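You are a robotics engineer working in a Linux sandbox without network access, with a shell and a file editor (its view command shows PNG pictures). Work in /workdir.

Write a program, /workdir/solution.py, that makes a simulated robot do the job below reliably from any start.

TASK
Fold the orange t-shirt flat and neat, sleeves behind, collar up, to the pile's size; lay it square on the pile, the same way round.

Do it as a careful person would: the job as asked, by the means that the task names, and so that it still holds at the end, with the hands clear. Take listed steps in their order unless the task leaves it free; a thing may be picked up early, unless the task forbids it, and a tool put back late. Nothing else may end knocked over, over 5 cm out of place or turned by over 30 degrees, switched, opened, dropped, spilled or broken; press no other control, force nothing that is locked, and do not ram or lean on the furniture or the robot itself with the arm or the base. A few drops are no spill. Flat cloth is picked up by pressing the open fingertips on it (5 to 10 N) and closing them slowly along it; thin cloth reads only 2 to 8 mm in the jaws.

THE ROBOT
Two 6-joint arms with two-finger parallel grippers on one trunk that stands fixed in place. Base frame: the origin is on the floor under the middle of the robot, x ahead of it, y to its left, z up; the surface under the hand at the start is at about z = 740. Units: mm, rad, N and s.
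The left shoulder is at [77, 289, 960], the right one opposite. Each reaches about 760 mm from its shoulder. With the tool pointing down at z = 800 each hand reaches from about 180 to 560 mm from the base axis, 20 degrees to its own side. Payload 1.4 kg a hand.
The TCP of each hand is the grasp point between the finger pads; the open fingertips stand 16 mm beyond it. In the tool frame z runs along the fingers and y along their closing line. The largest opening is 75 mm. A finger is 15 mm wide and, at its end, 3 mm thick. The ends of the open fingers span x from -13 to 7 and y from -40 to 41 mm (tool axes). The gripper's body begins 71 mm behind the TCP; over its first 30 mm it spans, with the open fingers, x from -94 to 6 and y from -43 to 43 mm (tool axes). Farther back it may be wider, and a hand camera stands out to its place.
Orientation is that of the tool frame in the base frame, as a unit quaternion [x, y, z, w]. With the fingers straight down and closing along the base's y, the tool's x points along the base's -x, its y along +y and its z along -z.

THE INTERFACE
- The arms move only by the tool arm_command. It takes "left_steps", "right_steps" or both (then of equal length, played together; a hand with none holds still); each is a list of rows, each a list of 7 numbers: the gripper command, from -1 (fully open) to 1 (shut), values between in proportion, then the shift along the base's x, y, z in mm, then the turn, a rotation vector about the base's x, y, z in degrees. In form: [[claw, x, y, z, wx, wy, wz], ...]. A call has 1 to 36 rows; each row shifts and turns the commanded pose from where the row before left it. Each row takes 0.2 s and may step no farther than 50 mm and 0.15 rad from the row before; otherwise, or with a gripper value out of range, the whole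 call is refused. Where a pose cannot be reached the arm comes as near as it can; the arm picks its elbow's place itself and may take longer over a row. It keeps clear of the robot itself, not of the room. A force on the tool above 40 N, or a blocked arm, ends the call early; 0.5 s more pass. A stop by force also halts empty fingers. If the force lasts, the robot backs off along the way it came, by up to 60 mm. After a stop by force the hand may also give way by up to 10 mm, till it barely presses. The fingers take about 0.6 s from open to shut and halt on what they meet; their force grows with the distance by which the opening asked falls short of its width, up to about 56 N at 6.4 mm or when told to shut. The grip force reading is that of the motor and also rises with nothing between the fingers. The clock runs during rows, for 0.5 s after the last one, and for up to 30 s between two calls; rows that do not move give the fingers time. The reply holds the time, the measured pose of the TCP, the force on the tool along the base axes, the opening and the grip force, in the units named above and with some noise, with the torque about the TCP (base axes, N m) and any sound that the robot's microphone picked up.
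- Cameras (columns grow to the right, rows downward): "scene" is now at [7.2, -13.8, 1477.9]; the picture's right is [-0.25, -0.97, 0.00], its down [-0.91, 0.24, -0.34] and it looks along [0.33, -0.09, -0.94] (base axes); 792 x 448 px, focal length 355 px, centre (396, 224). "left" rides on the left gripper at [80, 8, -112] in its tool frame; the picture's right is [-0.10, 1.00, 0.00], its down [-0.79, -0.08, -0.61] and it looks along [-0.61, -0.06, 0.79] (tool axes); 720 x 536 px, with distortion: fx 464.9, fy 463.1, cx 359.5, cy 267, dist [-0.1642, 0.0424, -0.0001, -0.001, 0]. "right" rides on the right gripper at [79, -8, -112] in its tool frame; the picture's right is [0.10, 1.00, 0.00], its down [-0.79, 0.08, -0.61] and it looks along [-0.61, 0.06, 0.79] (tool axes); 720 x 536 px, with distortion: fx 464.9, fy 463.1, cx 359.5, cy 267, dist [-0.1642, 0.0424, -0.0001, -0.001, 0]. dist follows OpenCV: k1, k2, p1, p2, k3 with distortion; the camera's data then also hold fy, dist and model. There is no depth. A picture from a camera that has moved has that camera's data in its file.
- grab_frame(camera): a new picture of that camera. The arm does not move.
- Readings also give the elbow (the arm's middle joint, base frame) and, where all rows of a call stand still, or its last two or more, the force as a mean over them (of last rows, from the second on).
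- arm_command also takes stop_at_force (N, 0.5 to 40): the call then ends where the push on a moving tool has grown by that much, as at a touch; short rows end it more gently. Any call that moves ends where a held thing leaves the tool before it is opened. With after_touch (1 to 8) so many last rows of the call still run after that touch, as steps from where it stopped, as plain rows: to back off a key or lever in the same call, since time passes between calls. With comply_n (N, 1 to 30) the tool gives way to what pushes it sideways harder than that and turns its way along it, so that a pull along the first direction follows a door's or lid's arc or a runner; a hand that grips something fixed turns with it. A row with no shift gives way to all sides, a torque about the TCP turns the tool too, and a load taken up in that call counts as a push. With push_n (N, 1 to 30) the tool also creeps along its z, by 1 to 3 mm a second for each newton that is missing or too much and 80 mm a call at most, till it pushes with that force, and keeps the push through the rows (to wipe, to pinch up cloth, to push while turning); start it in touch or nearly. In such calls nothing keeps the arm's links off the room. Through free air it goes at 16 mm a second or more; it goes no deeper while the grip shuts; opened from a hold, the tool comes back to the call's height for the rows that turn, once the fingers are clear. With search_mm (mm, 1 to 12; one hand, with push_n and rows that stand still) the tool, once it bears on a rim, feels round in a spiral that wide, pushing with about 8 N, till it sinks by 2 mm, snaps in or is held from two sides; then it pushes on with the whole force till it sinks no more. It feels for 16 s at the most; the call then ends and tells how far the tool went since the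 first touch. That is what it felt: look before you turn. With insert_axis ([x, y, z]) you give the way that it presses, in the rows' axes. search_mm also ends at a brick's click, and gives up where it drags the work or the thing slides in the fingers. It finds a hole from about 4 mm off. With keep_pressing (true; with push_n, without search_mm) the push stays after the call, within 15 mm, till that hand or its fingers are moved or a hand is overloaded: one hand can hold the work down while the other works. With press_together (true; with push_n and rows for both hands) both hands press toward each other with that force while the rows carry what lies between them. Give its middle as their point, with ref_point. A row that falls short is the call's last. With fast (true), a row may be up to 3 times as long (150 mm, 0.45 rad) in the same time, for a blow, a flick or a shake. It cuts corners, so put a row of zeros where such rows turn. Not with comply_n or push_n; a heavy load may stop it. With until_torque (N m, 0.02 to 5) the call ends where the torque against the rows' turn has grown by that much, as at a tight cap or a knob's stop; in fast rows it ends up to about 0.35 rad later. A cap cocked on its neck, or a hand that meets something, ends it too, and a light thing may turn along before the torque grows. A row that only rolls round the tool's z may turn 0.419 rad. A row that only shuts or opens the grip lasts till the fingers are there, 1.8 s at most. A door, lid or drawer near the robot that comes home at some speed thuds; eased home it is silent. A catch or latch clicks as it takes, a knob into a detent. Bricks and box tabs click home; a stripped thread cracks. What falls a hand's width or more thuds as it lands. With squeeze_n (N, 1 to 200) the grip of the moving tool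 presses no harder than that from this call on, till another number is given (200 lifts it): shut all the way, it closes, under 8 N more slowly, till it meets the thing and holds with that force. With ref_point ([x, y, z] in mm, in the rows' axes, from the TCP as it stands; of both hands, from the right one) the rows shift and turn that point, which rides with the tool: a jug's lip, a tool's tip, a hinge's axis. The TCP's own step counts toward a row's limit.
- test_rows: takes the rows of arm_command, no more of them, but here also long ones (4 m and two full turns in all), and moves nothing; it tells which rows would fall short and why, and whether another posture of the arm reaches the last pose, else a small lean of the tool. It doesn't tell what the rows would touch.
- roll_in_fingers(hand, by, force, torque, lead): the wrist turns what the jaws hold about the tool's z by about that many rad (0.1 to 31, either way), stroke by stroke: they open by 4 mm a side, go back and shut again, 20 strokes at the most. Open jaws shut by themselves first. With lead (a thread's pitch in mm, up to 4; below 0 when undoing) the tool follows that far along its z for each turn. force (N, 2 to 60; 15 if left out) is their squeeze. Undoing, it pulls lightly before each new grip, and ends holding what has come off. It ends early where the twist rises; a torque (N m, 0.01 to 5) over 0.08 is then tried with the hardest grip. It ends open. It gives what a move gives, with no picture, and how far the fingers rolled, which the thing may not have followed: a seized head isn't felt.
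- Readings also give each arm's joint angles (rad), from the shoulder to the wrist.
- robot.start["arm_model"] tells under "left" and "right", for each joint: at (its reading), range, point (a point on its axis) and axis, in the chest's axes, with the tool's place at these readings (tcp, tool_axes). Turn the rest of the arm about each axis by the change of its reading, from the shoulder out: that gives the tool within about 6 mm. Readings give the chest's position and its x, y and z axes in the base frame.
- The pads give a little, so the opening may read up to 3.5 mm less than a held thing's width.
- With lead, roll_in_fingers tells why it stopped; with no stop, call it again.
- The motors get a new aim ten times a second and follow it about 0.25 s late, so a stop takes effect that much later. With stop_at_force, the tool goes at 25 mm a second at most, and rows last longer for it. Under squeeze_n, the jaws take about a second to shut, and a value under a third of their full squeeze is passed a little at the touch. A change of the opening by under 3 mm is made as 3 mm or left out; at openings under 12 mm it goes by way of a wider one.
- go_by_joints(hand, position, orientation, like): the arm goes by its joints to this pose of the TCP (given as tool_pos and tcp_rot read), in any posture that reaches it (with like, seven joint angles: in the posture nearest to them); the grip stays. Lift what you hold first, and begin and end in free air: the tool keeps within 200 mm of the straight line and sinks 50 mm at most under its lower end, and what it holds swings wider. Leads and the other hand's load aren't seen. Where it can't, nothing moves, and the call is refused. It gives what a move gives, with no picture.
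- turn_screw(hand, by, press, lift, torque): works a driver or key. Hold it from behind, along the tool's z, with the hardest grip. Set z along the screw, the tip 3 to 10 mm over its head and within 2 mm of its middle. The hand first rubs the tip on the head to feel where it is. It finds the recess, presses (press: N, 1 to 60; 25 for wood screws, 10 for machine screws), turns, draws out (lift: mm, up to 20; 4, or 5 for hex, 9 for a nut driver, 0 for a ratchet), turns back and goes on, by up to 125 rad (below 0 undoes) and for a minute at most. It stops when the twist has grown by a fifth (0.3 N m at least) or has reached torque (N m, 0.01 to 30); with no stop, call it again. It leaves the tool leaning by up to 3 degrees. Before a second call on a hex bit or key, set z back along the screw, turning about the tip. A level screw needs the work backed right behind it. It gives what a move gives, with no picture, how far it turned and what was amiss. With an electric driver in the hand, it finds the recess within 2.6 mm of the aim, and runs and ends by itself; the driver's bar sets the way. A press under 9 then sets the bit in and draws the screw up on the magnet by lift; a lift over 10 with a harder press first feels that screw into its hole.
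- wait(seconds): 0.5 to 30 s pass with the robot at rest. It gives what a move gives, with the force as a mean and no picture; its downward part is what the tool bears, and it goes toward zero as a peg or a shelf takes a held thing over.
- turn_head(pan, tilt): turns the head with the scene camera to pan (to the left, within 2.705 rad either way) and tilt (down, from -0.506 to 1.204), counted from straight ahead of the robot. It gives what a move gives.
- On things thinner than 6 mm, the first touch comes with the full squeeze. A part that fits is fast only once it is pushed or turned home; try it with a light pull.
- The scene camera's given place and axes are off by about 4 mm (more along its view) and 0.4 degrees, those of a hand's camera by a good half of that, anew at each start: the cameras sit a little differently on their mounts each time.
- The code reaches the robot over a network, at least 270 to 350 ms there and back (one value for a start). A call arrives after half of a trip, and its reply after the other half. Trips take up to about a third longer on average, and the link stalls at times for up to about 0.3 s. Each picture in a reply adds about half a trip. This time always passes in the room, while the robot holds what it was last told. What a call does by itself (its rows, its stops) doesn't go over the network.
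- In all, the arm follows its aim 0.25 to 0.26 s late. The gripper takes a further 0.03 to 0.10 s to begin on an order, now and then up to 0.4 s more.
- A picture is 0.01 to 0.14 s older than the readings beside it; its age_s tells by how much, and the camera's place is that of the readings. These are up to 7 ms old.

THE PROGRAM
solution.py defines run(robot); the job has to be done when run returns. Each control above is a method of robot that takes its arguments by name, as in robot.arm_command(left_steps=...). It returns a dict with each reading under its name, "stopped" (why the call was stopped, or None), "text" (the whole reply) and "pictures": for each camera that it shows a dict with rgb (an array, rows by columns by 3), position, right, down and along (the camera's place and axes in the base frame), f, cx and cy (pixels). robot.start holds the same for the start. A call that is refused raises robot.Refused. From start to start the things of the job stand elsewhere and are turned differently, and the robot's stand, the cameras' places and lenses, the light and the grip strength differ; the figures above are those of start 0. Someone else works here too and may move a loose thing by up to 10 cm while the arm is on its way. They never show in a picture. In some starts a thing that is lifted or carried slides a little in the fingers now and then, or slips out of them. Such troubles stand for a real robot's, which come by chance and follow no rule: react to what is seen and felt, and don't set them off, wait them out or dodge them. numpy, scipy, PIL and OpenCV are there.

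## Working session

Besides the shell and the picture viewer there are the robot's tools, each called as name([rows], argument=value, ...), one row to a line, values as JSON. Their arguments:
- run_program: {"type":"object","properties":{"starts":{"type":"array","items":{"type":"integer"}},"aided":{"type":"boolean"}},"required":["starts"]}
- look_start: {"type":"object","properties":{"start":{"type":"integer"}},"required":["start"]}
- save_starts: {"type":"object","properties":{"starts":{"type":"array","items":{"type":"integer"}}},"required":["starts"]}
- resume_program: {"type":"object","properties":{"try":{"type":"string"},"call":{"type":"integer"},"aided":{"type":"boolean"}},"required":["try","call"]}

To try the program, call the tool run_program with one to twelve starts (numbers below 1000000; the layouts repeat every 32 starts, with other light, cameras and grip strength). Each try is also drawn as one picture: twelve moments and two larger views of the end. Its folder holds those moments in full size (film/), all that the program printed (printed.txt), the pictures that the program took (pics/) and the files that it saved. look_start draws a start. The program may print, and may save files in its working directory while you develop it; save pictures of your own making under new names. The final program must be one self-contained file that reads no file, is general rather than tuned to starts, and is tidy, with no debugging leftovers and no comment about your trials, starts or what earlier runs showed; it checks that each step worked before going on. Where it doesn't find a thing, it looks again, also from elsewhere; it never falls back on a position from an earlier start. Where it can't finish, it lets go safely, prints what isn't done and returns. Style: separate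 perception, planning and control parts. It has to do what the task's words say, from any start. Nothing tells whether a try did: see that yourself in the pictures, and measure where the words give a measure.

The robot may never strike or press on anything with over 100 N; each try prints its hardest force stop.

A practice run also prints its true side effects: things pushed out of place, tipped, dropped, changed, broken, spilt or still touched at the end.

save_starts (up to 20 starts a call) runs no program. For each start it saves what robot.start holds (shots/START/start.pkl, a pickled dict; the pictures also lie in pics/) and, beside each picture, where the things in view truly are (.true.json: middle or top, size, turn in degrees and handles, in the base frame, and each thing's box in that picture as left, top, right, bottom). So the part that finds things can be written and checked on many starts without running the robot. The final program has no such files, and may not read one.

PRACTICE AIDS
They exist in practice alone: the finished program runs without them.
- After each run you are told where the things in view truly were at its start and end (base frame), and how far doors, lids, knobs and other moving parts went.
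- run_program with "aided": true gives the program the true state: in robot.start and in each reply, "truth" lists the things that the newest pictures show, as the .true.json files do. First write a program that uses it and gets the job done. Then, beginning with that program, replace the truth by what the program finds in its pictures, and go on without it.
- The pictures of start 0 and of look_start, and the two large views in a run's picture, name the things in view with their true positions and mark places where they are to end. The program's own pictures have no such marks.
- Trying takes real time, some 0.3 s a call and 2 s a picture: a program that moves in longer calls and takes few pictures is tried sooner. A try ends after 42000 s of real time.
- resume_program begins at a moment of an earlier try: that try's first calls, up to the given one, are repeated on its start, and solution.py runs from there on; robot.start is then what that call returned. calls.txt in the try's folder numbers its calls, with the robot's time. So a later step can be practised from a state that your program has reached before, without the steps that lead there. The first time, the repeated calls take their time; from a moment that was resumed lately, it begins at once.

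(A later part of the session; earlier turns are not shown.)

```bash
cd /workdir; sed -n 820,1172p solution.py
```

```text
        """One row for each hand, or as many equal ones as the limits of a row ask for."""
        steps = {hand: (goal.tip - goal.tool @ TIP - starts[hand].tip + starts[hand].tool @ TIP,
                        rotvec(goal.tool @ starts[hand].tool.T)) for hand, goal in goals.items()}
        count = max(max(math.ceil(np.linalg.norm(shift) / 49.5), math.ceil(np.linalg.norm(spin) / 0.148), 1)
                    for shift, spin in steps.values())
        return [{hand: [float(np.clip(1 - 2 * goals[hand].opening / FULL_OPENING, -1, 1)),
                        *map(float, shift / count), *map(float, np.degrees(spin / count))]
                 for hand, (shift, spin) in steps.items()}] * count

    def move(self, keys):
        """Plays the keys (a list for each hand). False if a stop or a row that fell short cut the move off."""
        poses, last = [], self.aim
        for step in zip(*keys.values()):
            goals = {hand: self.reachable(hand, Key(
                key.tip, last[hand].tool if key.tool is None else key.tool,
                last[hand].opening if key.opening is None else key.opening, key.step))
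                for hand, key in zip(keys, step)}
            poses += self.between(last, goals)
            last = goals
        while poses:
            rows, aim = [], dict(self.aim)
            while poses and len(rows) + len(more := self.rows(aim, poses[0])) <= 36:
                rows += more
                aim.update(poses.pop(0))
            self.reading = self.robot.arm_command(**{hand + "_steps": [row[hand] for row in rows] for hand in keys})
            self.aim = aim
            if self.reading["stopped"] or "out of reach" in self.reading["text"]:
                for hand in keys:
                    self.adopt(hand)
                self.unsure.update(keys)
                return False
        return True

    def go(self, keys, holding=False):
        """Like move, but after a cut it carries on to the keys that are left. False if held cloth is lost."""
        while True:
            whole = self.move(keys)
            if holding and not all(map(self.holds, keys)):
                return False
            hand, own = next(iter(keys.items()))
            nearest = int(np.argmin([np.linalg.norm(key.tip - self.aim[hand].tip) for key in own]))
            if whole or nearest == len(own) - 1:
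                return True
            keys = {hand: own[nearest + 1:] for hand, own in keys.items()}

    def carry(self, hand, keys):
        if not self.go({hand: keys}, holding=True):
            raise Setback("the shirt slipped out of the fingers")

    def hover(self, spots, way=85.0, height=20.0):
        """Brings the fingertips from above to just over the spots (a Key for each hand)."""
        return self.move({hand: [spot._replace(tip=spot.tip + way * UP, step=50.0),
                                 spot._replace(tip=spot.tip + height * UP, step=35.0)]
                          for hand, spot in spots.items()})

    def rise(self, hands, heights):
        self.go({hand: [Key(at_height(self.aim[hand].tip, height)) for height in heights] for hand in hands})

    def stroke(self, hand, spot, shift, force, tilt):
        """Keys that press the open fingertips on the spot and shut them slowly, the hand moving by shift meanwhile.

        The aim is tipped against the way the soft arm gives. It bobs a little, since a row that stands still
        would wait for the fingers.
        """
        arm = self.arms[hand]
        sink, outward = arm.sink(spot.tip, force), Frame(arm.base, arm.heading(spot.tip))
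        tool = turn(outward.v, 0.095 * sink - 0.08 * shift @ outward.u) @ spot.tool @ turn([1, 0, 0], tilt)
        low = spot.tip + (self.aim[hand].tip - self.pose(hand)[0]) * [0.6, 0.6, 0.0] - sink * UP
        openings = [spot.opening, *np.arange(spot.opening - 7, 9, -7), 0.0, 0.0, 0.0]
        return [Key(low, tool, spot.opening, 11.0)] + [
            Key(low + shift * (1 - opening / spot.opening) - 1.2 * (-1) ** i * UP, tool, opening)
            for i, opening in enumerate(openings)]

    def pinch(self, spots, shift, force, wanted, least):
        """Pinches up the cloth till the jaws read the wanted thickness of all its plies, or in the end the least.

        A hand that misses a ply strokes the cloth smooth again and tries another tilt.
        """
        for tilt, enough in zip(PINCH_TILTS, np.linspace(wanted, least, len(PINCH_TILTS))):
            if not self.hover(spots, way=45.0):
                continue
            strokes = {hand: self.stroke(hand, spot, shift, force, tilt) for hand, spot in spots.items()}
            self.move({hand: keys[:1] for hand, keys in strokes.items()})
            self.move({hand: keys[1:] for hand, keys in strokes.items()})
            spots = {hand: spot for hand, spot in spots.items() if not enough <= self.width(hand) < 16}
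            if not spots:
                return
            self.move({hand: strokes[hand][:0:-1] + [spot._replace(tip=spot.tip + 20 * UP, step=15.0)]
                       for hand, spot in spots.items()})
        raise Setback("the cloth could not be pinched up")

    def slide(self, hand, spot, opening, force):
        """Presses the fingertips on the spot and slides them to the opening, to spread the cloth or to gather it."""
        if self.hover({hand: spot}, way=55.0, height=32.0):
            low = self.stroke(hand, spot, np.zeros(3), force, 0.0)[0]
            step = math.copysign(7, opening - spot.opening)
            openings = [*np.arange(spot.opening + step, opening - 3 / 7 * step, step), *[opening] * 3]
            if self.move({hand: [low]}):
                self.move({hand: [Key(low.tip - 1.2 * (-1) ** i * UP, None, own) for i, own in enumerate(openings)]})
        over = spot.tip[2] - TABLE_Z
        self.go({hand: [Key(at_height(self.aim[hand].tip, over + 24), step=15.0),
                        Key(at_height(self.aim[hand].tip, over + 60))]})

    def release(self, hands, sweep, opening=30.0):
        """Opens the fingers and lifts them off; each hand sweeps its tuck of cloth flat on the way."""
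        keys = {}
        for hand in hands:
            tip = self.aim[hand].tip.copy()
            tip[2] = max(tip[2], self.pose(hand)[0][2] - 6)
            keys[hand] = [Key(tip + part * sweep + height * UP, None, opening)
                          for part, height in ((0.1, 1.5), (0.4, 3), (0.7, 5), (0.9, 12), (1, 25), (1, 50), (1, 98))]
        self.go(keys)

    def park(self, hands=HANDS):
        """Takes the hands out of the camera's view of the table."""
        ways = {"left": at_height((380, 340), 150), "right": at_height((320, -330), 190)}
        places = {"left": Key(at_height((280, 490), 160), pointing_down(-45), None, 50.0),
                  "right": Key(at_height((215, -490), 210), pointing_down(20), None, 50.0)}
        self.go({hand: [Key(ways[hand], pointing_down(np.clip(yaw_of(self.aim[hand].tool), -70, 70)), None, 50.0),
                        places[hand]] for hand in hands})
        for hand in self.unsure.intersection(hands):
            self.adopt(hand)
        self.unsure.difference_update(hands)

    def withdraw(self):
        """Lowers and lets go of whatever the hands hold, and takes them away."""
        for hand in filter(self.holds, HANDS):
            self.rise([hand], [min(self.aim[hand].tip[2] - TABLE_Z, PILE_HEIGHT + 20)])
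            self.release([hand], np.zeros(3))
        low = [hand for hand in HANDS if self.aim[hand].tip[2] < TABLE_Z + 90]
        if low:
            self.rise(low, [110])
        self.park()


# ---------------------------------------------------------------- the job

TRIES = 3
TOLERANCE = 25.0        # of the folded shirt's size and edges


class Job:
    """The steps of the job. Each begins with a look and ends with one that checks it."""

    def __init__(self, robot):
        self.eyes = Eyes(robot)
        self.hands = Hands(robot)
        self.arms = self.hands.arms
        self.bias = {hand: np.zeros(2) for hand in HANDS}
        self.shirt = self.first_fold = self.pile = self.pile_view = None

    def do(self):
        """Folds the shirt and lays it on the pile; returns what is measured of it there."""
        self.hands.park()
        self.persist(self.fold_first_side, "the shirt is not folded")
        self.persist(self.fold_second_side, "only one side of the shirt is folded")
        self.persist(self.lay_on_pile, "the shirt is not folded in half and laid on the pile")
        self.persist(self.smooth, "the shirt on the pile is not stroked smooth")
        return self.persist(self.measure, "the shirt is not known to lie neatly on the pile")

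    def persist(self, step, undone):
        setbacks = []
        for _ in range(TRIES):
            try:
                return step()
            except Setback as setback:
                setbacks.append(str(setback))
                self.hands.withdraw()
        raise Unfinished(f"{undone} ({'; '.join(dict.fromkeys(setbacks))})")

    def see_pile(self):
        self.pile, self.pile_view = self.eyes.find("the pile", find_pile, PILE_HEIGHT - 8)
        if abs(self.pile.frame.angle) > 70:
            raise Setback("the pile is turned too far for the hand to lay the shirt the same way round")

    def see_shirt(self):
        self.shirt, view = self.eyes.find("the spread-out shirt", lambda view: find_shirt(view, self.shirt), 2)
        return view

    def see_half_folded(self):
        return self.eyes.find("the shirt with one side folded", lambda view: find_half_folded(view, self.shirt), 4)

    def see_strip(self):
        return self.eyes.find("the shirt with both sides folded", lambda view: find_strip(view, self.shirt), 8)

    def see_package(self):
        return self.eyes.find("the folded shirt", lambda view: find_oblong(view.outline(view.orange),
                                                                           self.pile.frame.angle), PILE_HEIGHT + 14)

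    def expect_still(self, view):
        if self.eyes.has_moved(view, "orange"):
            raise Setback("the shirt was moved")

    def for_hand(self, hand, frame):
        """A frame from the scene view, where this hand finds it."""
        return Frame(frame.origin[:2] + self.bias[hand], frame.angle)

    def sight(self, spots, view, outline, across=None):
        """Hovers over the spots and renews the hands' biases from the cloth's edge (a straight one: across it)."""
        self.hands.hover(spots, height=25.0)
        self.expect_still(view)
        for hand, spot in spots.items():
            for again in (False, True):
                if again:
                    self.hands.hover({hand: spot}, way=45.0, height=45.0)
                bias = hand_bias(self.eyes.picture(hand), max(view.height, 3), self.hands.pose(hand)[0], outline,
                                 self.bias[hand])
                if bias is not None:
                    change = bias - self.bias[hand]
                    self.bias[hand] += change if across is None else across * (change @ across)
                    break

    def place_shirt(self):
        """Slides the shirt to where both hands reach its sides and draws it smooth; returns the view of it there."""
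        view = self.see_shirt()
        goal = work_place(view.near_edge(), self.pile)
        for _ in range(TRIES + 1):
            if not lies_at(self.shirt, goal):
                keys = plan_turn(self.arms, self.shirt, goal)
            elif side := find_wrinkle(view, self.shirt):
                keys = plan_stretch(self.arms, self.shirt, side)
            else:
                return view
            if self.hands.hover({hand: own[0]._replace(tip=at_height(own[0].tip, 0)) for hand, own in keys.items()}):
                self.expect_still(view)
                self.hands.go(keys)
            self.hands.rise(HANDS, (2, 20, 95))
            self.hands.park()
            view = self.see_shirt()
        if not lies_at(self.shirt, goal):
            raise Setback("the shirt could not be slid round")
        return view

    def fold_side(self, view, frame, outline, side, lines, ways):
        """Folds the side at +v (side 1) or at -v (side -1) under."""
        def spots(points):
            return {hand: side_spot(self.arms[hand], hand, self.for_hand(hand, frame), u, side * v)
                    for hand, (u, v) in points.items()}

        length, inward = self.shirt.length, -side * frame.v
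        self.sight(spots({"left": (length - 35, 72), "right": (32, self.shirt.width / 2 - 25)}), view, outline)
        grips = spots({hand: (SIDE_GRIPS[hand] * length, lines[hand]) for hand in HANDS})
        self.hands.pinch(grips, 20 * inward, force=9.0, wanted=2.45, least=2.45)
        keys = plan_side_fold({hand: self.hands.pose(hand)[0] for hand in HANDS},
                              {hand: grips[hand].tool for hand in HANDS}, inward, ways)
        if not self.hands.go(keys, holding=True):
            self.hands.go({hand: own[-1:] for hand, own in keys.items()})
        self.hands.release(HANDS, -18 * inward)
        self.hands.park()

    def fold_first_side(self):
        self.see_pile()
        view, shirt = self.place_shirt(), self.shirt
        self.fold_side(view, shirt.frame, shirt.frame.placed(shirt.outline), 1, *plan_first_side(shirt, self.pile))
        self.see_half_folded()

    def fold_second_side(self):
        half, view = self.see_half_folded()
        self.first_fold = half.fold
        self.fold_side(view, half.frame, half.outline, -1, *plan_second_side(self.shirt, self.pile, half.fold))
        self.see_strip()

    def pick_up(self, strip, view, pick):
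        """Lifts the strip by its middle, so that it hangs doubled; returns the tool's axes and the hanging length."""
        arm, frame = self.arms["right"], self.for_hand("right", strip.frame)
        tool = arm.level_tool(frame(pick.u, 0, 2), frame.angle - 90)
        self.sight({"right": Key(frame(pick.u, strip.width / 2 - 35, 8), tool, HALF_OPENING)}, view, strip.outline,
                   across=frame.v[:2])
        frame = self.for_hand("right", strip.frame)
        if pick.gather:
            astride = side_spot(arm, "right", frame, pick.u, pick.v)._replace(opening=HALF_OPENING)
            self.hands.slide("right", astride, HALF_OPENING - pick.gather, force=9.0)
        spot = Key(frame(pick.u, pick.v, 2), tool, HALF_OPENING)
        self.hands.pinch({"right": spot}, np.zeros(3), force=10.0, wanted=7.1, least=5.6)
        grip, hanging = self.hands.pose("right")[0], strip.length - pick.u - 33
        self.hands.carry("right", [Key(at_height(grip, 40), tool, None, 25.0),
                                   Key(at_height(grip, hanging + 95) + 15 * frame.u, tool, None, 35.0)])
        return tool, hanging

    def bring_over_pile(self, tool, hanging, far):
        """Carries the hanging shirt over the pile's far end; returns the frame in the pile's middle and the plan."""
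        for _ in range(TRIES):
            centre = self.pile.frame.moved(self.pile.length / 2, 0)
            laying = Laying(self.arms["right"], self.for_hand("right", centre), tool, hanging)
            self.hands.carry("right", [laying.above(far)])
            if not self.eyes.has_moved(self.pile_view, "blue"):
                return centre, laying
            self.hands.carry("right", [laying.aside()])
            self.see_pile()
        raise Setback("the pile does not stay in its place")

    def lay_on_pile(self):
        """Draws the shirt over the pile, and anew with a correction while it is seen to lie askew.

        The fold's end is corrected as it is set down. A grip that is not firm may lose a flap at a new lift, so more
        is put up with then.
        """
        self.see_pile()
        strip, view = self.see_strip()
        pick = plan_pick(self.shirt, strip, self.first_fold)
        far, near = FIRST_DRAW[0] - pick.offset / 2, FIRST_DRAW[1] + pick.offset
        centre, laying = self.bring_over_pile(*self.pick_up(strip, view, pick), far)
        for attempt in range(TRIES):
            if attempt:
                self.hands.carry("right", laying.lift(near) + [laying.above(far)])
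            self.hands.carry("right", laying.draw(far, near))
            draped, _ = self.eyes.search(lambda seen: find_draped(seen, centre, laying.grip, strip), PILE_HEIGHT + 14)
            reach, collar, fold = draped or Draped(self.pile.length / 2 + 20, 0.0, 0.0)
            near -= float(np.clip(fold, -20, 20))
            if abs(fold) < 22 and abs(collar) < (11 if self.hands.width("right") > 6.4 else 18):
                break
            far -= float(np.clip(1.4 * collar - 0.4 * fold, -35, 35))
        self.hands.go({"right": [laying.set_down(reach - self.pile.length / 2 - 4, near)]})
        self.hands.release(["right"], -LAST_SWEEP * centre.u, opening=36.0)
        self.hands.park(["right"])

    def smooth(self):
        """Strokes the folded shirt flat along its middle, and then wherever a pleat is still seen."""
        for attempt in range(TRIES):
            package, view = self.see_package()
            pleat = find_pleat(view, package) if attempt else None
            if attempt and pleat is None:
                return
            frame = self.for_hand("right", package.frame)
            for spot in plan_smoothing(self.arms["right"], frame, package.length, pleat):
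                self.hands.slide("right", spot, FULL_OPENING, force=6.0)
            self.hands.park(["right"])

    def measure(self):
        pile, (package, view) = self.pile, self.see_package()
        misses = edge_misses(package, pile)
        longer, wider = misses[:2] + misses[2:]
        askew, filled = wrapped(package.frame.angle - pile.frame.angle), fullness(package)
        found = (f"against the pile its length differs by {longer:.0f} mm, its width by {wider:.0f} mm, its edges by "
                 f"up to {np.abs(misses).max():.0f} mm and its direction by {askew:.0f} degrees; "
                 f"it fills {filled:.0%} of its rectangle")
        if max(abs(longer), abs(wider), *np.abs(misses)) > TOLERANCE or abs(askew) > 10 or filled < 0.77:
            raise Unfinished("the shirt does not lie neatly on the pile: " + found)
        if find_pleat(view, package) is not None:
            raise Unfinished("the shirt lies on the pile, but a pleat is left in it: " + found)
        return found


def run(robot):
    job = Job(robot)
    try:
        print("The shirt is folded and lies on the pile:", job.do())
    except Unfinished as unfinished:
        print("Not done:", unfinished)
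    except robot.Refused as refusal:
        print("Not done: the folding was broken off, as the robot refused a call:", refusal)
        with contextlib.suppress(robot.Refused):
            job.hands.withdraw()
```

View /tmp/s2.png

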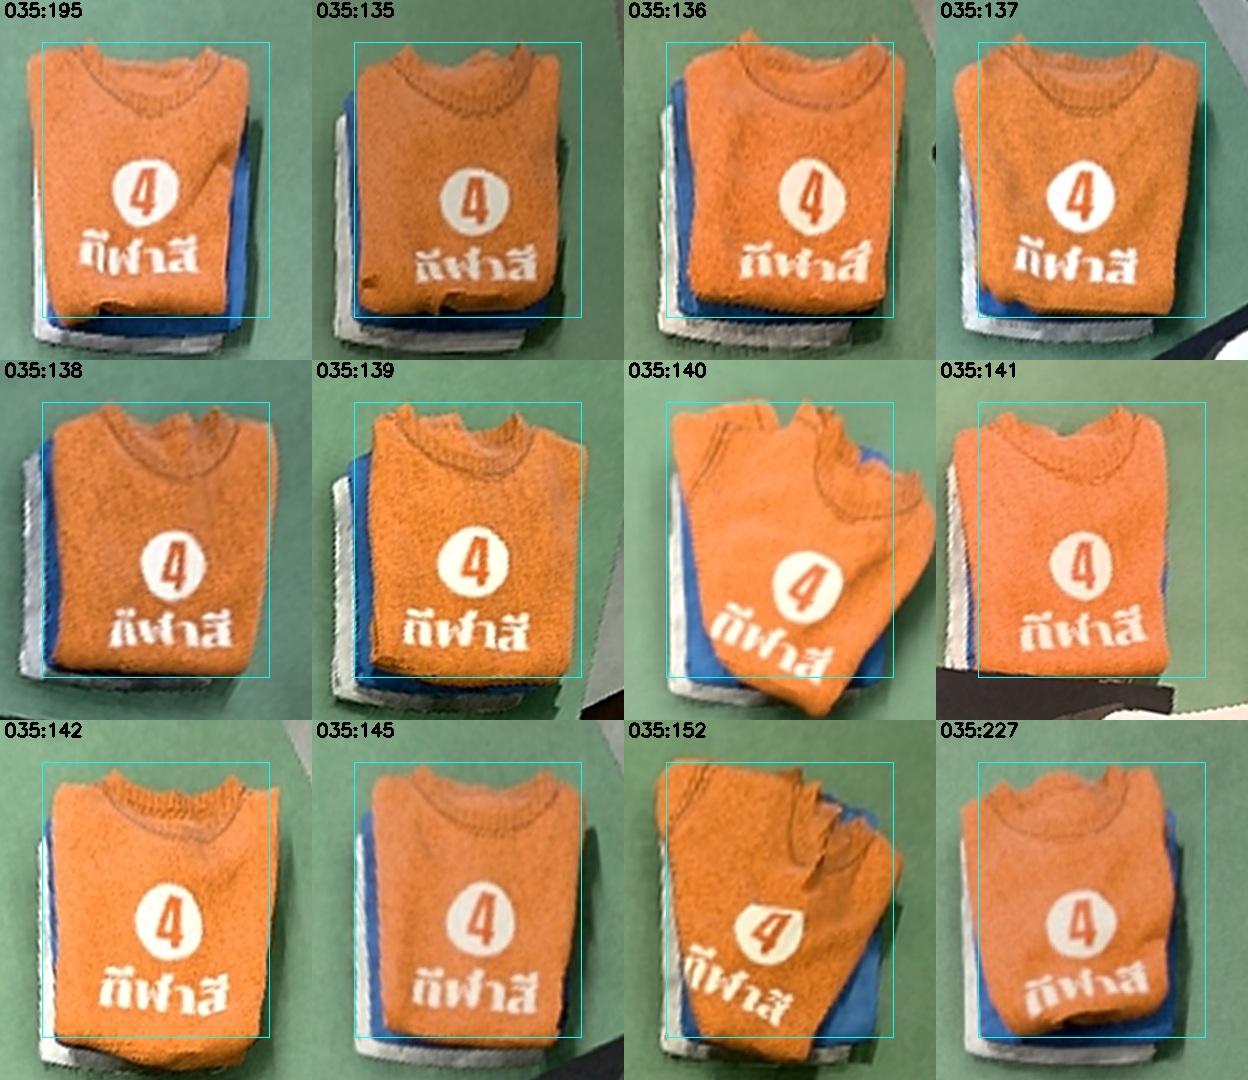

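```bash
cd /workdir; cat dev/sh4.py; cat fin/seq.py; cat fin/stages.py; cat fin/strips.py; cat fin/tab.py | head -60; ls runs/035_start140 runs/035_start140/pics; cut -c1-220 runs/035_start140/calls.txt
```

```text
# end views in the pile's true frame, with the pile's true rectangle
import sys,glob,re,json,math,numpy as np,cv2
from sh3 import marks
def pile_truth(k):
    T=json.load(open(glob.glob(f'/workdir/shots/{k%32}/pics/*scene*.true.json')[0]))['things']; b=[t for t in T if 'blue' in t['name']][0]
    return np.array(b['centre'][:2]),b['yaw']+90
def prect(png,c,ang,z,s=1.,r=150):
    C=json.load(open(png[:-4]+'.json')); im=cv2.imread(png); a=math.radians(ang)
    U,V=np.meshgrid(np.arange(r,-r,-1/s),np.arange(r-20,-r+20,-1/s),indexing='ij')
    X=c[0]+U*math.cos(a)-V*math.sin(a); Y=c[1]+U*math.sin(a)+V*math.cos(a)
    d=np.stack([X,Y,np.full_like(X,z)],-1)-C['position']; w=d@np.array(C['along'])
    o=cv2.remap(im,(C['cx']+C['f']*(d@np.array(C['right']))/w).astype('f4'),(C['cy']+C['f']*(d@np.array(C['down']))/w).astype('f4'),cv2.INTER_CUBIC)
    cv2.rectangle(o,(int((r-20-94.5)*s),int((r-114.5)*s)),(int((r-20+94.5)*s),int((r+114.5)*s)),(255,255,0),1)
    return o
if __name__=='__main__':
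    ims=[]
    for run,k,i,z in eval(sys.argv[1]):
        P=sorted(glob.glob(f'/workdir/runs/{run}_start{k}/pics/*_scene.png')); c,a=pile_truth(k)
        o=prect(P[i],c,a,z,1.2); cv2.putText(o,f'{run}:{k}',(4,16),0,.6,(0,0,0),2); ims.append(o)
    while len(ims)%4: ims.append(ims[0]*0)
    cv2.imwrite(sys.argv[2],np.vstack([np.hstack(ims[i:i+4]) for i in range(0,len(ims),4)]))
# seq.py RUN starts: the strip and every later scene picture over the pile
from stages import *
from sh4 import pile_truth,prect
run=sys.argv[1]; rows=[]
for k in sys.argv[2:]:
    o=stages(run,k); C=o['C']; P=sorted(glob.glob(f'/workdir/runs/{run}_start{k}/pics/*_scene.png')); c,a=pile_truth(int(k))
    ims=[View(C[o['strip']],8).patch(o['S'].frame,np.linspace(470,-20,216),np.linspace(115,-115,102)).astype('u1')[...,::-1]]
    for i in range(o['strip']+5,len(P)):
        im=prect(P[i],c,a,795,.72,150); cv2.putText(im,f'{k}:{i}',(2,12),0,.45,(0,0,0),1); ims.append(im[:216,8:180])
    im=np.hstack(ims); rows.append(im); print(k,'mid',o['S'].middle,'chest',o['S'].chest,'print %.0f'%o['S'].centre,'half_line',np.round(half_line(o['S'])))
W=max(r.shape[1] for r in rows)
cv2.imwrite('/tmp/a.png',np.vstack([np.pad(r,((0,0),(0,W-r.shape[1]),(0,0))) for r in rows]))
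# stages.py RUN starts: turned / one side / strip / draped / end, rectified
from t_all import *
def stages(run,k):
    P=sorted(glob.glob(f'/workdir/runs/{run}_start{k}/pics/*_scene.png')); C=[load(p) for p in P]
    s0=find_shirt(View(C[2],2),None); o={'pile':find_pile(View(C[1],34))}; s=None
    for i,c in enumerate(C[3:],3):
        if 'half' not in o:
            t=find_shirt(View(c,2),s0)
            if t and abs(t.frame.angle-90)<15 and ('turned' not in o or np.linalg.norm(t.frame.origin-s.frame.origin)>15): o['turned']=i; s=t; continue
            if s and (h:=find_half_folded(View(c,4),s)) and not t: o['half']=i; o['H']=h
        elif 'strip' not in o:
            if (st:=find_strip(View(c,8),s)): o['strip']=i; o['S']=st
    o['shirt']=s; o['C']=C
    return o
if __name__=='__main__':
    run=sys.argv[1]; rows=[]
    for k in sys.argv[2:]:
        o=stages(run,k); C=o['C']; s=o['shirt']; z=1.45; u=np.arange(470,-20,-z); ims=[]
        ims.append(View(C[o['turned']],2).patch(s.frame,u,np.arange(200,-200,-z)))
        ims.append(View(C[o['half']],4).patch(o['H'].frame,u,np.arange(125,-125,-z)))
        ims.append(View(C[o['strip']],8).patch(o['S'].frame,u,np.arange(115,-115,-z)))
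        p=o['pile']; e=[View(C[i],56).patch(p.frame,np.linspace(270,-40,len(u)//2),np.linspace(125,-125,136)) for i in(-2,-1)]
        ims.append(np.vstack(e+[np.zeros((len(u)%2,136,3))]))
        im=np.hstack(ims).astype('u1')[...,::-1].copy(); cv2.putText(im,k,(4,20),0,.7,(0,0,0),2); rows.append(im)
        print(k,'A',np.polyval(o['H'].fold,[400,26]),'mid',o['S'].middle,'chest',o['S'].chest,'print %.0f'%o['S'].centre)
    if len(rows)%2: rows.append(rows[0]*0)
    cv2.imwrite('/tmp/a.png',np.vstack([np.hstack(rows[i:i+2]) for i in range(0,len(rows),2)]))
import stages as S1, st2 as S2
from st2 import *
ims=[]
for d in sorted(sum((glob.glob(f'/workdir/runs/{r}_start*') for r in sys.argv[1:]),[])):
    run,k=d[14:17],d.split('start')[1]; P=sorted(glob.glob(d+'/pics/*_scene.png'))
    o=S2.stages(run,k) if run>='026' and glob.glob(d+'/log.txt') else S1.stages(run,k); st=o['S']
    im=View(load(P[o['strip']]),8).patch(st.frame,np.arange(465,-15,-1.6),np.arange(102,-102,-1.6)); g=im[...,:2].sum(2); m=np.median(g[50:250,35:95])
    im=np.clip(128+(g/m-1)*330,0,255).astype('u1'); im=cv2.cvtColor(im,cv2.COLOR_GRAY2BGR); cv2.putText(im,k,(45,285),0,.6,(0,0,255),2); ims.append(im)
while len(ims)%12: ims.append(ims[0]*0)
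cv2.imwrite('/tmp/a.png',np.vstack([np.hstack(ims[i:i+12]) for i in range(0,len(ims),12)]))
from st2 import *
for d in sorted(sum((glob.glob(f'/workdir/runs/{r}_start*') for r in sys.argv[1:]),[])):
    run,k=d[14:17],d.split('start')[1]; o=stages(run,k); st=o['S']; s=o['shirt']; h=o['H']; L=s.length
    w=[float(x) for x in re.findall(r"pinch<pick_up.* w(\d\.\d)\b",o['t'])]
    own=h.frame.local(h.outline); free=-np.median(own[(abs(own[:,0]-.42*L)<25)&(own[:,1]<-100),1]); A=np.polyval(h.fold,.48*L); W=np.ptp(st.middle); u,v=plan_pick(s,st,h.fold)[:2]
    ea=(A+free)-s.width   # first flap's length is width-(A+free)
    fa=s.width-(A+free); fb=A+free-W
    print(run,k,'W %.0f'%W,'flapA %.0f flapB %.0f'%(fa,fb),'A edge %.0f B edge %.0f'%(W/2-fa,fb-W/2),'print %.0f'%(st.middle.mean()-st.centre),'pinch %.0f'%(v-st.middle.mean()),w)
runs/035_start140:
calls.txt
film
film.png
pics
printed.txt
solution.py

runs/035_start140/pics:
000_left.json
000_left.png
000_right.json
000_right.png
000_scene.json
000_scene.png
003_scene.json
003_scene.png
004_scene.json
004_scene.png
006_scene.json
006_scene.png
012_scene.json
012_scene.png
014_scene.json
014_scene.png
015_left.json
015_left.png
016_right.json
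016_right.png
025_scene.json
025_scene.png
026_scene.json
026_scene.png
028_scene.json
028_scene.png
029_left.json
029_left.png
030_right.json
030_right.png
039_scene.json
039_scene.png
040_scene.json
040_scene.png
041_scene.json
041_scene.png
043_scene.json
043_scene.png
044_right.json
044_right.png
052_scene.json
052_scene.png
054_scene.json
054_scene.png
058_scene.json
058_scene.png
062_scene.json
062_scene.png
067_scene.json
067_scene.png
084_scene.json
084_scene.png
096_scene.json
096_scene.png
107_scene.json
107_scene.png
1 1.4 s turn_head
2 4.7 s arm_command
3 5.0 s grab_frame
4 5.5 s grab_frame
5 9.3 s arm_command
6 9.6 s grab_frame
7 15.1 s arm_command
8 16.8 s arm_command
9 21.6 s arm_command
10 21.9 s grab_frame
11 25.1 s arm_command
12 25.4 s grab_frame
13 26.0 s grab_frame
14 26.4 s grab_frame
15 28.0 s arm_command
16 29.6 s arm_command
17 32.2 s arm_command
18 36.8 s arm_command
19 39.2 s arm_command
20 42.4 s arm_command
21 42.7 s grab_frame
22 43.2 s grab_frame
23 46.6 s arm_command
24 47.0 s grab_frame
25 47.5 s grab_frame
26 48.0 s grab_frame
27 49.6 s arm_command
28 51.3 s arm_command
29 53.9 s arm_command
30 58.4 s arm_command
31 60.8 s arm_command
32 64.2 s arm_command
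33 64.5 s grab_frame
34 65.0 s grab_frame
35 65.5 s grab_frame
36 69.3 s arm_command
37 69.6 s grab_frame
38 70.1 s grab_frame
39 71.5 s arm_command
40 73.3 s arm_command
41 76.6 s arm_command
42 79.6 s arm_command
43 83.3 s arm_command
44 83.5 s grab_frame
45 87.7 s arm_command
46 88.0 s grab_frame
47 91.4 s arm_command
48 95.5 s arm_command
49 95.8 s grab_frame
50 99.3 s arm_command
51 103.3 s arm_command
52 103.7 s grab_frame
53 105.0 s arm_command
54 107.4 s arm_command
55 111.7 s arm_command
56 112.0 s grab_frame
57 114.3 s arm_command
58 115.9 s arm_command
59 118.1 s arm_command
60 119.7 s arm_command
61 121.2 s arm_command
62 122.8 s arm_command
63 125.0 s arm_command
64 126.6 s arm_command
65 128.1 s arm_command
66 129.7 s arm_command
67 131.9 s arm_command
68 133.6 s arm_command
69 136.2 s arm_command
70 136.6 s grab_frame
71 139.0 s arm_command
72 140.6 s arm_command
73 143.1 s arm_command
74 144.7 s arm_command
75 145.9 s arm_command
76 148.1 s arm_command
77 150.5 s arm_command
78 152.1 s arm_command
79 154.8 s arm_command
80 155.1 s grab_frame
81 157.5 s arm_command
82 159.1 s arm_command
83 161.5 s arm_command
84 163.2 s arm_command
85 164.9 s arm_command
86 166.6 s arm_command
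87 169.0 s arm_command
88 170.7 s arm_command
89 172.6 s arm_command
90 172.9 s grab_frame
```

View /workdir/runs/035_start140/film.png

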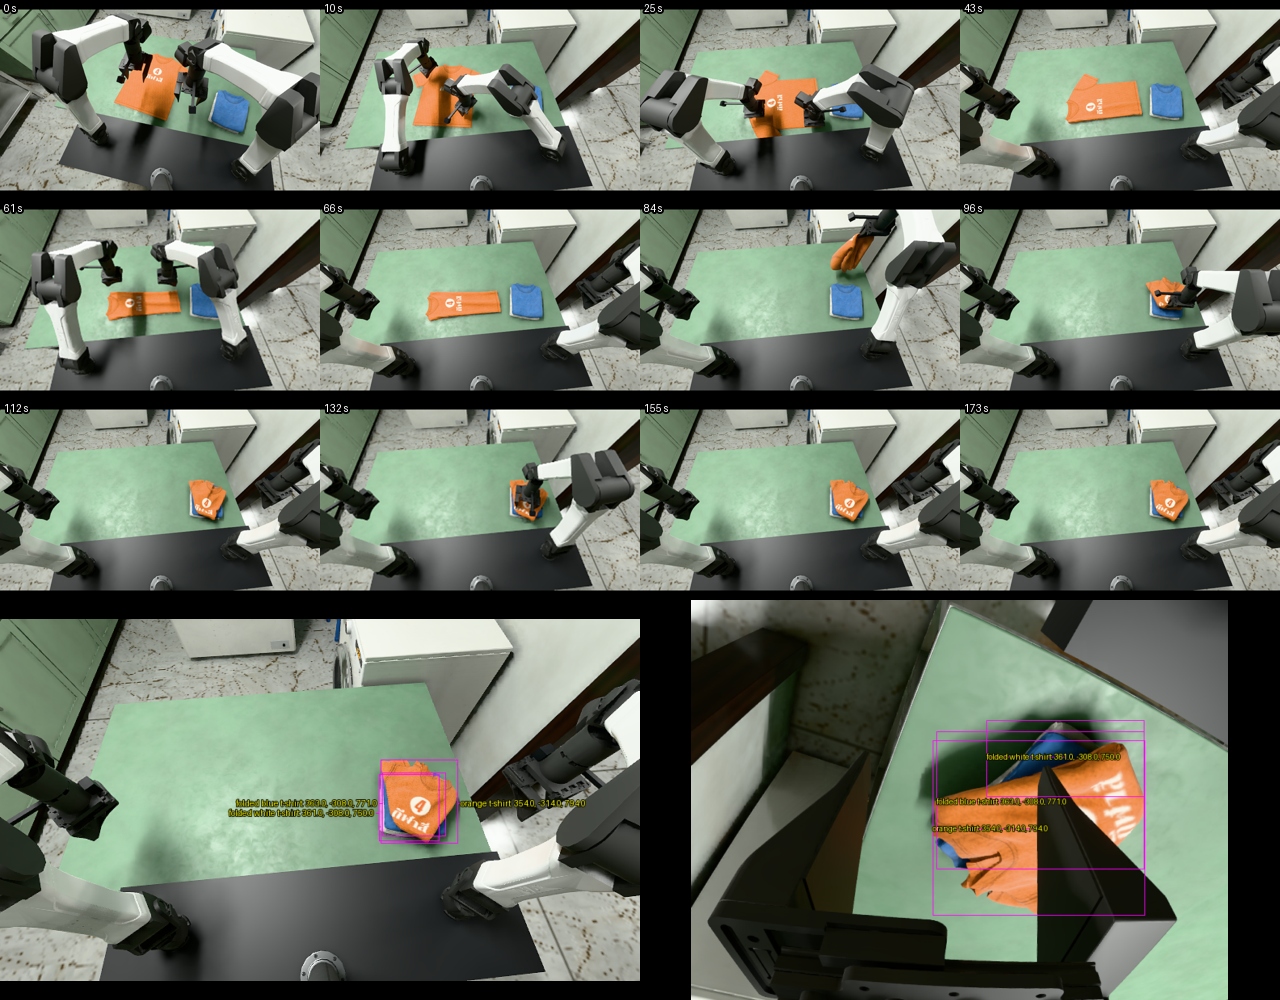

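```bash
cd /workdir/fin; python seq.py 035 140 152 195 227 139 142; cat hang.py; cat st2.py; cat xdev.py xdev2.py | head -120; cat mkres.py
```

```text
from stages import *
run=sys.argv[1]; ims=[]
for k in sys.argv[2:]:
    o=stages(run,k); C=o['C']; i=o['strip']+4; c=C[i]; im=c['rgb'][...,::-1]
    m=opened(colours(c['rgb'].astype('f4'))[0],3); px=contour(m,50); cy,cx=px.mean(axis=0).astype(int)
    t=cv2.getRectSubPix(np.ascontiguousarray(im),(150,150),(float(cx),float(cy))); t=cv2.resize(t,None,fx=2.1,fy=2.1,interpolation=cv2.INTER_CUBIC); cv2.putText(t,k,(4,20),0,.7,(255,255,255),2); ims.append(t)
    pile=o['pile']; centre=pile.frame.moved(pile.length/2,0); st=o['S']; hang=st.length-half_line(st)[0]-33
    print(k,'pile',centre.origin[:2],'%.0f'%centre.angle,[np.array(find_draped(View(C[j],56),centre,27-hang/2,st) or [0]) for j in range(i+1,min(i+4,len(C)))])
while len(ims)%4: ims.append(ims[0]*0)
cv2.imwrite('/tmp/a.png',np.vstack([np.hstack(ims[i:i+4]) for i in range(0,len(ims),4)]))
# stage finder from the log
from t_all import *
import re,ast
from sh4 import pile_truth,prect
def stages(run,k):
    d=f'/workdir/runs/{run}_start{k}'; P=sorted(glob.glob(d+'/pics/*_scene.png')); t=open(d+'/log.txt').read()
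    N=lambda pat:[int(n) for n in re.findall(r'snap (\d+) '+pat,t)]
    o={'P':P,'t':t,'turned':N('see_shirt')[-1],'half':N('see_half_folded')[-1],'strip':N('see_strip')[-1],'draws':N('lay_on_pile'),'over':N('has_moved<bring'),'pk':N('see_package')}
    L=lambda n:load(P[n]); o['pile']=find_pile(View(L(1),34)); o['shirt']=s=find_shirt(View(L(o['turned']),2),None)
    o['H']=find_half_folded(View(L(o['half']),4),s); o['S']=find_strip(View(L(o['strip']),8),s)
    o['true']=lambda n:ast.literal_eval(re.search(r"snap %d \S+ (.*)"%n,t).group(1))
    o['R']=sorted(glob.glob(d+'/pics/*_right.png')); o['hp']=[int(n) for n in re.findall(r'hand (\d+) arm_command',t)]; o['hs']=[int(n) for n in re.findall(r'hand (\d+) sight<pick',t)][-1]
    return o
if __name__=='__main__':
    run=sys.argv[1]; rows=[]
    for k in sys.argv[2:]:
        o=stages(run,k); P=o['P']; c,a=pile_truth(int(k)); st=o['S']; H=230
        ims=[View(load(P[o['half']]),4).patch(o['H'].frame,np.linspace(470,-20,H),np.linspace(125,-125,117)).astype('u1')[...,::-1],
             View(load(P[o['strip']]),8).patch(st.frame,np.linspace(470,-20,H),np.linspace(115,-115,108)).astype('u1')[...,::-1]]
        for n in [o['hs']]: ims.append(cv2.resize(cv2.imread(o['R'][n])[:470,110:640],(259,H),interpolation=cv2.INTER_AREA))
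        for i in o['draws'][:3]+[o['pk'][0],o['pk'][-1]]:
            im=prect(P[i],c,a,795,.77,150); cv2.putText(im,f'{k}:{i}',(12,12),0,.45,(0,0,0),1); ims.append(im[:H,15:215][:, :190] if im.shape[0]>=H else np.pad(im,((0,H-im.shape[0]),(0,0),(0,0)))[:,15:205])
        rows.append(np.hstack(ims)); print(k,'A',np.polyval(o['H'].fold,[400,26]),'mid',st.middle,'chest',st.chest,'print %.0f'%st.centre,'pick',np.round(plan_pick(o['shirt'],st,o['H'].fold)))
    W=max(r.shape[1] for r in rows)
    cv2.imwrite('/tmp/a.png',np.vstack([np.pad(r,((0,0),(0,W-r.shape[1]),(0,0))) for r in rows]))


import time,sys
np.set_printoptions(precision=0, suppress=True, linewidth=200)
LOG=open('log.txt','w')
def log(*a): print(*a,file=LOG,flush=True)
class Spy:
    def __init__(s,r): s.r=r; s.n=0; s.job=None
    def __getattr__(s,k): return getattr(s.r,k)
    def who(s):
        f=sys._getframe(2); names=[]
        while f and len(names)<2:
            if f.f_code.co_name not in('go','move','carry','picture','search','find','persist'): names.append(f.f_code.co_name)
            f=f.f_back
        return '<'.join(names)
    def arm_command(s,**k):
        L=s.r.arm_command(**k); o=f"t={L['time']:.1f} {s.who()}({len(next(iter(k.values())))}) {L['stopped'] or ''}"
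        for h in HANDS:
            if h+'_steps' in k:
                R=Rotation.from_quat(L[h+'_tcp_rot']).as_matrix(); o+=f" | {h[0]} {np.array(L[h+'_tool_pos'])+R@TIP} F{np.array(L[h+'_ft_force'])} w{L[h+'_width']}"
        log(o,*[l for l in L['text'].split('\n') if 'reach' in l]); return L
    def grab_frame(s,camera):
        o=s.r.grab_frame(camera=camera)
        if camera=='scene':
            s.n+=1; log('snap',s.n,s.who(),[{k:t[k] for k in t if k in('corners','own_corners','neck','top_z','centre','lies_open')} for t in o.get('truth') or [] if 'orange' in t['name']])
        return o
def mark(j,name): log('MARK',name,j.eyes.robot.n+1)
PILES={0: (303, -463), 1: (368, -380), 2: (395, -276), 3: (407, -243), 4: (435, -399), 5: (482, -393), 6: (299, -353), 7: (515, -362), 8: (443, -500), 9: (343, -400), 10: (342, -426), 11: (503, -341), 12: (363, -308), 13: (293, -383), 14: (390, -400), 15: (437, -388), 16: (321, -301), 17: (331, -351), 18: (405, -476), 19: (302, -484), 20: (411, -372), 21: (414, -378), 22: (321, -323), 23: (519, -370), 24: (413, -346), 25: (324, -404), 26: (390, -316), 27: (394, -336), 28: (447, -328), 29: (373, -344), 30: (341, -361), 31: (403, -401)}
def layout(j):
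    c=j.pile.frame(j.pile.length/2,0)[:2]; return min(PILES,key=lambda k:np.linalg.norm(c-PILES[k]))


import sys
np.set_printoptions(precision=0, suppress=True, linewidth=200)
LOG=open('log.txt','w')
def log(*a): print(*a,file=LOG,flush=True)
def stack():
    f=sys._getframe(2); names=[]
    while f: names.append(f.f_code.co_name); f=f.f_back
    return [n for n in names if n not in('go','move','carry','picture','search','find','persist')]
class Spy:
    def __init__(s,r): s.r=r; s.n=0; s.h=0
    def __getattr__(s,k): return getattr(s.r,k)
    def arm_command(s,**k):
        L=s.r.arm_command(**k); w=stack(); o=f"t={L['time']:.1f} {'<'.join(w[:2])}({len(next(iter(k.values())))}) {L['stopped'] or ''}"
        for h in HANDS:
            if h+'_steps' in k:
                R=Rotation.from_quat(L[h+'_tcp_rot']).as_matrix(); o+=f" | {h[0]} {np.array(L[h+'_tool_pos'])+R@TIP} F{np.array(L[h+'_ft_force'])} w{L[h+'_width']}"
        log(o,*[l for l in L['text'].split('\n') if 'reach' in l])
        return L
    def grab_frame(s,camera):
        o=s.r.grab_frame(camera=camera); w='<'.join(stack()[:3])
        if camera=='scene':
            s.n+=1; log('snap',s.n,w,[{k:t[k] for k in t if k in('corners','own_corners','neck','top_z','centre','lies_open')} for t in o.get('truth') or [] if 'orange' in t['name']])
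        elif camera=='right': s.h+=1; log('hand',s.h,w)
        return o
_run=run
def run(robot): _run(Spy(robot))
# builds a resume experiment: python mkres.py START file.py "PARAMS"
import sys,pickle,subprocess,json,numpy as np
k=int(sys.argv[1]); s=pickle.load(open(f'/workdir/shots/{k%32}/start.pkl','rb'))
subprocess.run(['bash','build.sh'])
m=repr(json.loads(json.dumps(s['arm_model'],default=lambda o:np.asarray(o).tolist())))
open('/workdir/solution.py','a').write(open('xdev2.py').read()+f'\nMODEL={m}\nP=dict({sys.argv[3]})\n'+open('xr.py').read()+open(sys.argv[2]).read())Traceback (most recent call last):
  File "/workdir/fin/seq.py", line 10, in <module>
    im=np.hstack(ims); rows.append(im); print(k,'mid',o['S'].middle,'chest',o['S'].chest,'print %.0f'%o['S'].centre,'half_line',np.round(half_line(o['S'])))
                                                                                                                                         ^^^^^^^^^
NameError: name 'half_line' is not defined
```

View /tmp/a.png

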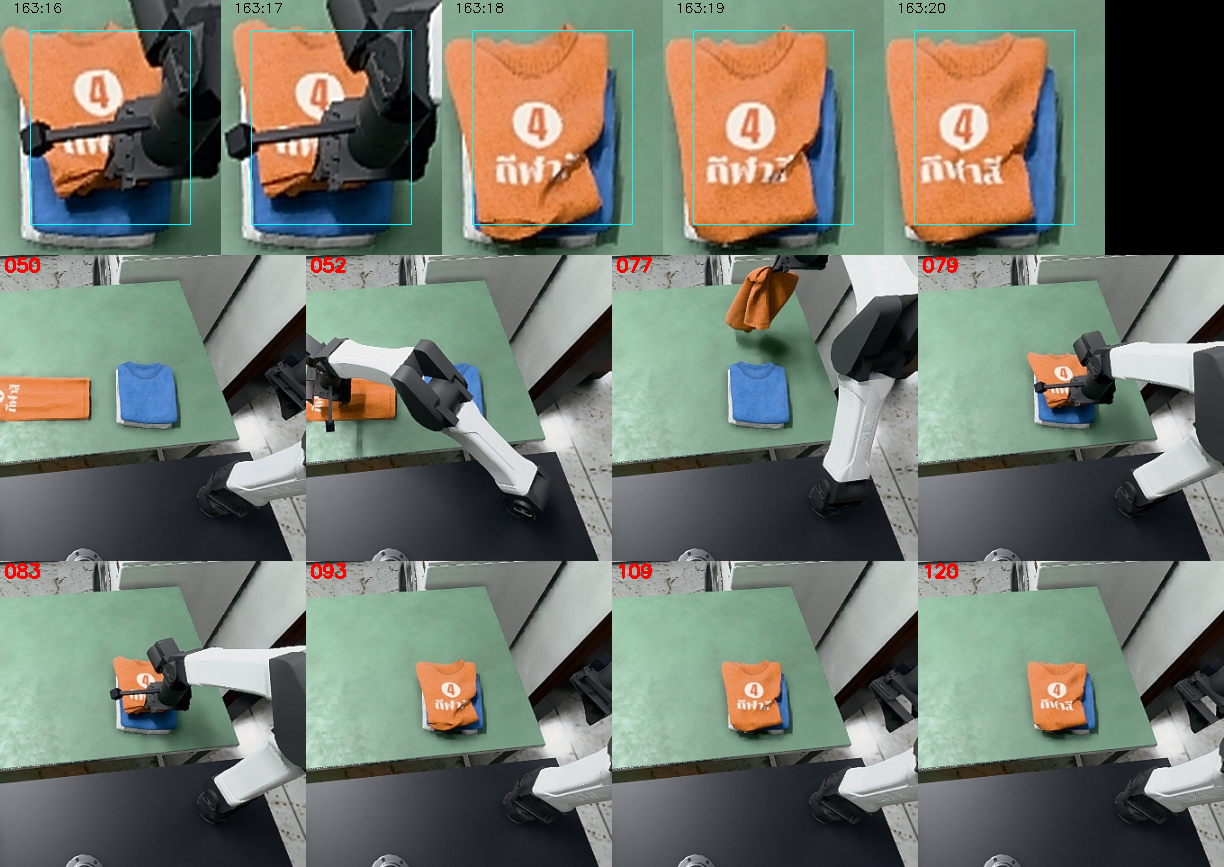

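```bash
cd /workdir/fin; sed -i "s/,'half_line',np.round(half_line(o\['S'\])))/,'pick',np.round(plan_pick(o['shirt'],o['S'],o['H'].fold),1),'W',o['shirt'].width)/" seq.py; python seq.py 035 140 152 195 227 139 142; cat t_all.py | head -30; cat xr.py
```

```text
140 mid [ 79. -79.] chest [ 93. -88.] print 2 pick [210.  -1.  -1.   0.] W 332.5751304808475
152 mid [ 81. -81.] chest [ 91. -87.] print 6 pick [209.  -8.  -8.  16.] W 327.5047340693077
195 mid [ 80. -78.] chest [ 88. -88.] print 1 pick [209.  -2.  -3.   0.] W 329.71160789380804
227 mid [ 79. -77.] chest [ 88. -87.] print 3 pick [212.   1.  -0.   0.] W 330.813327498889
139 mid [ 78. -77.] chest [ 86. -88.] print 12 pick [207.  -8.  -8.   0.] W 331.2737872422357
142 mid [ 82. -82.] chest [ 87. -86.] print -1 pick [208.  -4.  -4.  13.] W 331.9954013710618
import sys,glob,json,time,numpy as np,cv2
sys.path[:0]=['/workdir','/workdir/dev']
from solution import *
from sh3 import marks
np.set_printoptions(precision=0,suppress=True,linewidth=200)
def load(p):
    c={k:np.array(v) for k,v in json.load(open(p[:-4]+'.json')).items()}; c['rgb']=cv2.imread(p)[...,::-1].copy(); return c
if __name__=='__main__':
  for d in sorted(sum((glob.glob(f'/workdir/runs/{r}_start*') for r in sys.argv[1:]),[])):
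    M=marks(open(d+'/log.txt').read()); P=sorted(glob.glob(d+'/pics/*_scene.png')); L=lambda n:load(P[M[n][-1]])
    if 'end' not in M: print(d,'no end'); continue
    v=View(load(P[1]),34); pile=find_pile(v); cc=[round(collar_contrast(v,find_oblong(v.outline(v.blue),a)),3) for a in(0,180)]
    v=View(load(P[1]),2); s0=find_shirt(v,None); goal=work_place(v.near_edge(),pile)
    s=find_shirt(View(L('rotated'),2),s0); va=View(L('foldA'),4); h=find_half_folded(va,s); vs=View(L('strip'),8); st=find_strip(vs,s)
    neg=[find_shirt(va,s) is None,find_half_folded(View(L('rotated'),4),s) is None,find_strip(View(L('foldA'),8),s) is None,find_half_folded(View(L('strip'),4),s) is None, find_shirt(vs,s) is None]
    pv=View(L('strip'),34); p2=find_pile(pv); ch=View(L('over'),34).shift_since(pv,'blue')
    v=View(L('end'),62); pk=find_oblong(v.outline(v.orange),p2.frame.angle); m=edge_misses(pk,p2)
    print(d[14:],'a%.0f'%pile.frame.angle,*cc,'at',int(lies_at(s0,goal)),int(lies_at(s,goal)),'%.0f'%np.linalg.norm(s.frame.origin-goal.origin),'half',h and np.polyval(h.fold,[400,26]),'strip',st and (np.r_[st.middle,st.chest,st.centre]),''.join(map(str,map(int,neg))),'ch',ch,'miss',m,m[:2]+m[2:])
def find_strip(view, shirt):
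    oblong = find_oblong(view.outline(view.orange), shirt.frame.angle)
    middle, chest = sides_at(oblong, 0.48), sides_at(oblong, 0.84)
    return Strip(*oblong, middle, chest, print_middle(view, oblong))
def resumed(robot):
    r=Spy(robot); s=dict(robot.wait(seconds=0.5)); s['arm_model']=MODEL; s.setdefault('chest position',[0,0,960]); r.start=s
    job=Job(r); h=job.hands
    h.aim={'left':h.reachable('left',Key(at_height((280,490),160),pointing_down(-45),h.aim['left'].opening)),'right':h.reachable('right',Key(at_height((215,-490),210),pointing_down(20),h.aim['right'].opening))}
    job.shirt=Shirt(Frame((400,-185),94),450,331,None); return job
```

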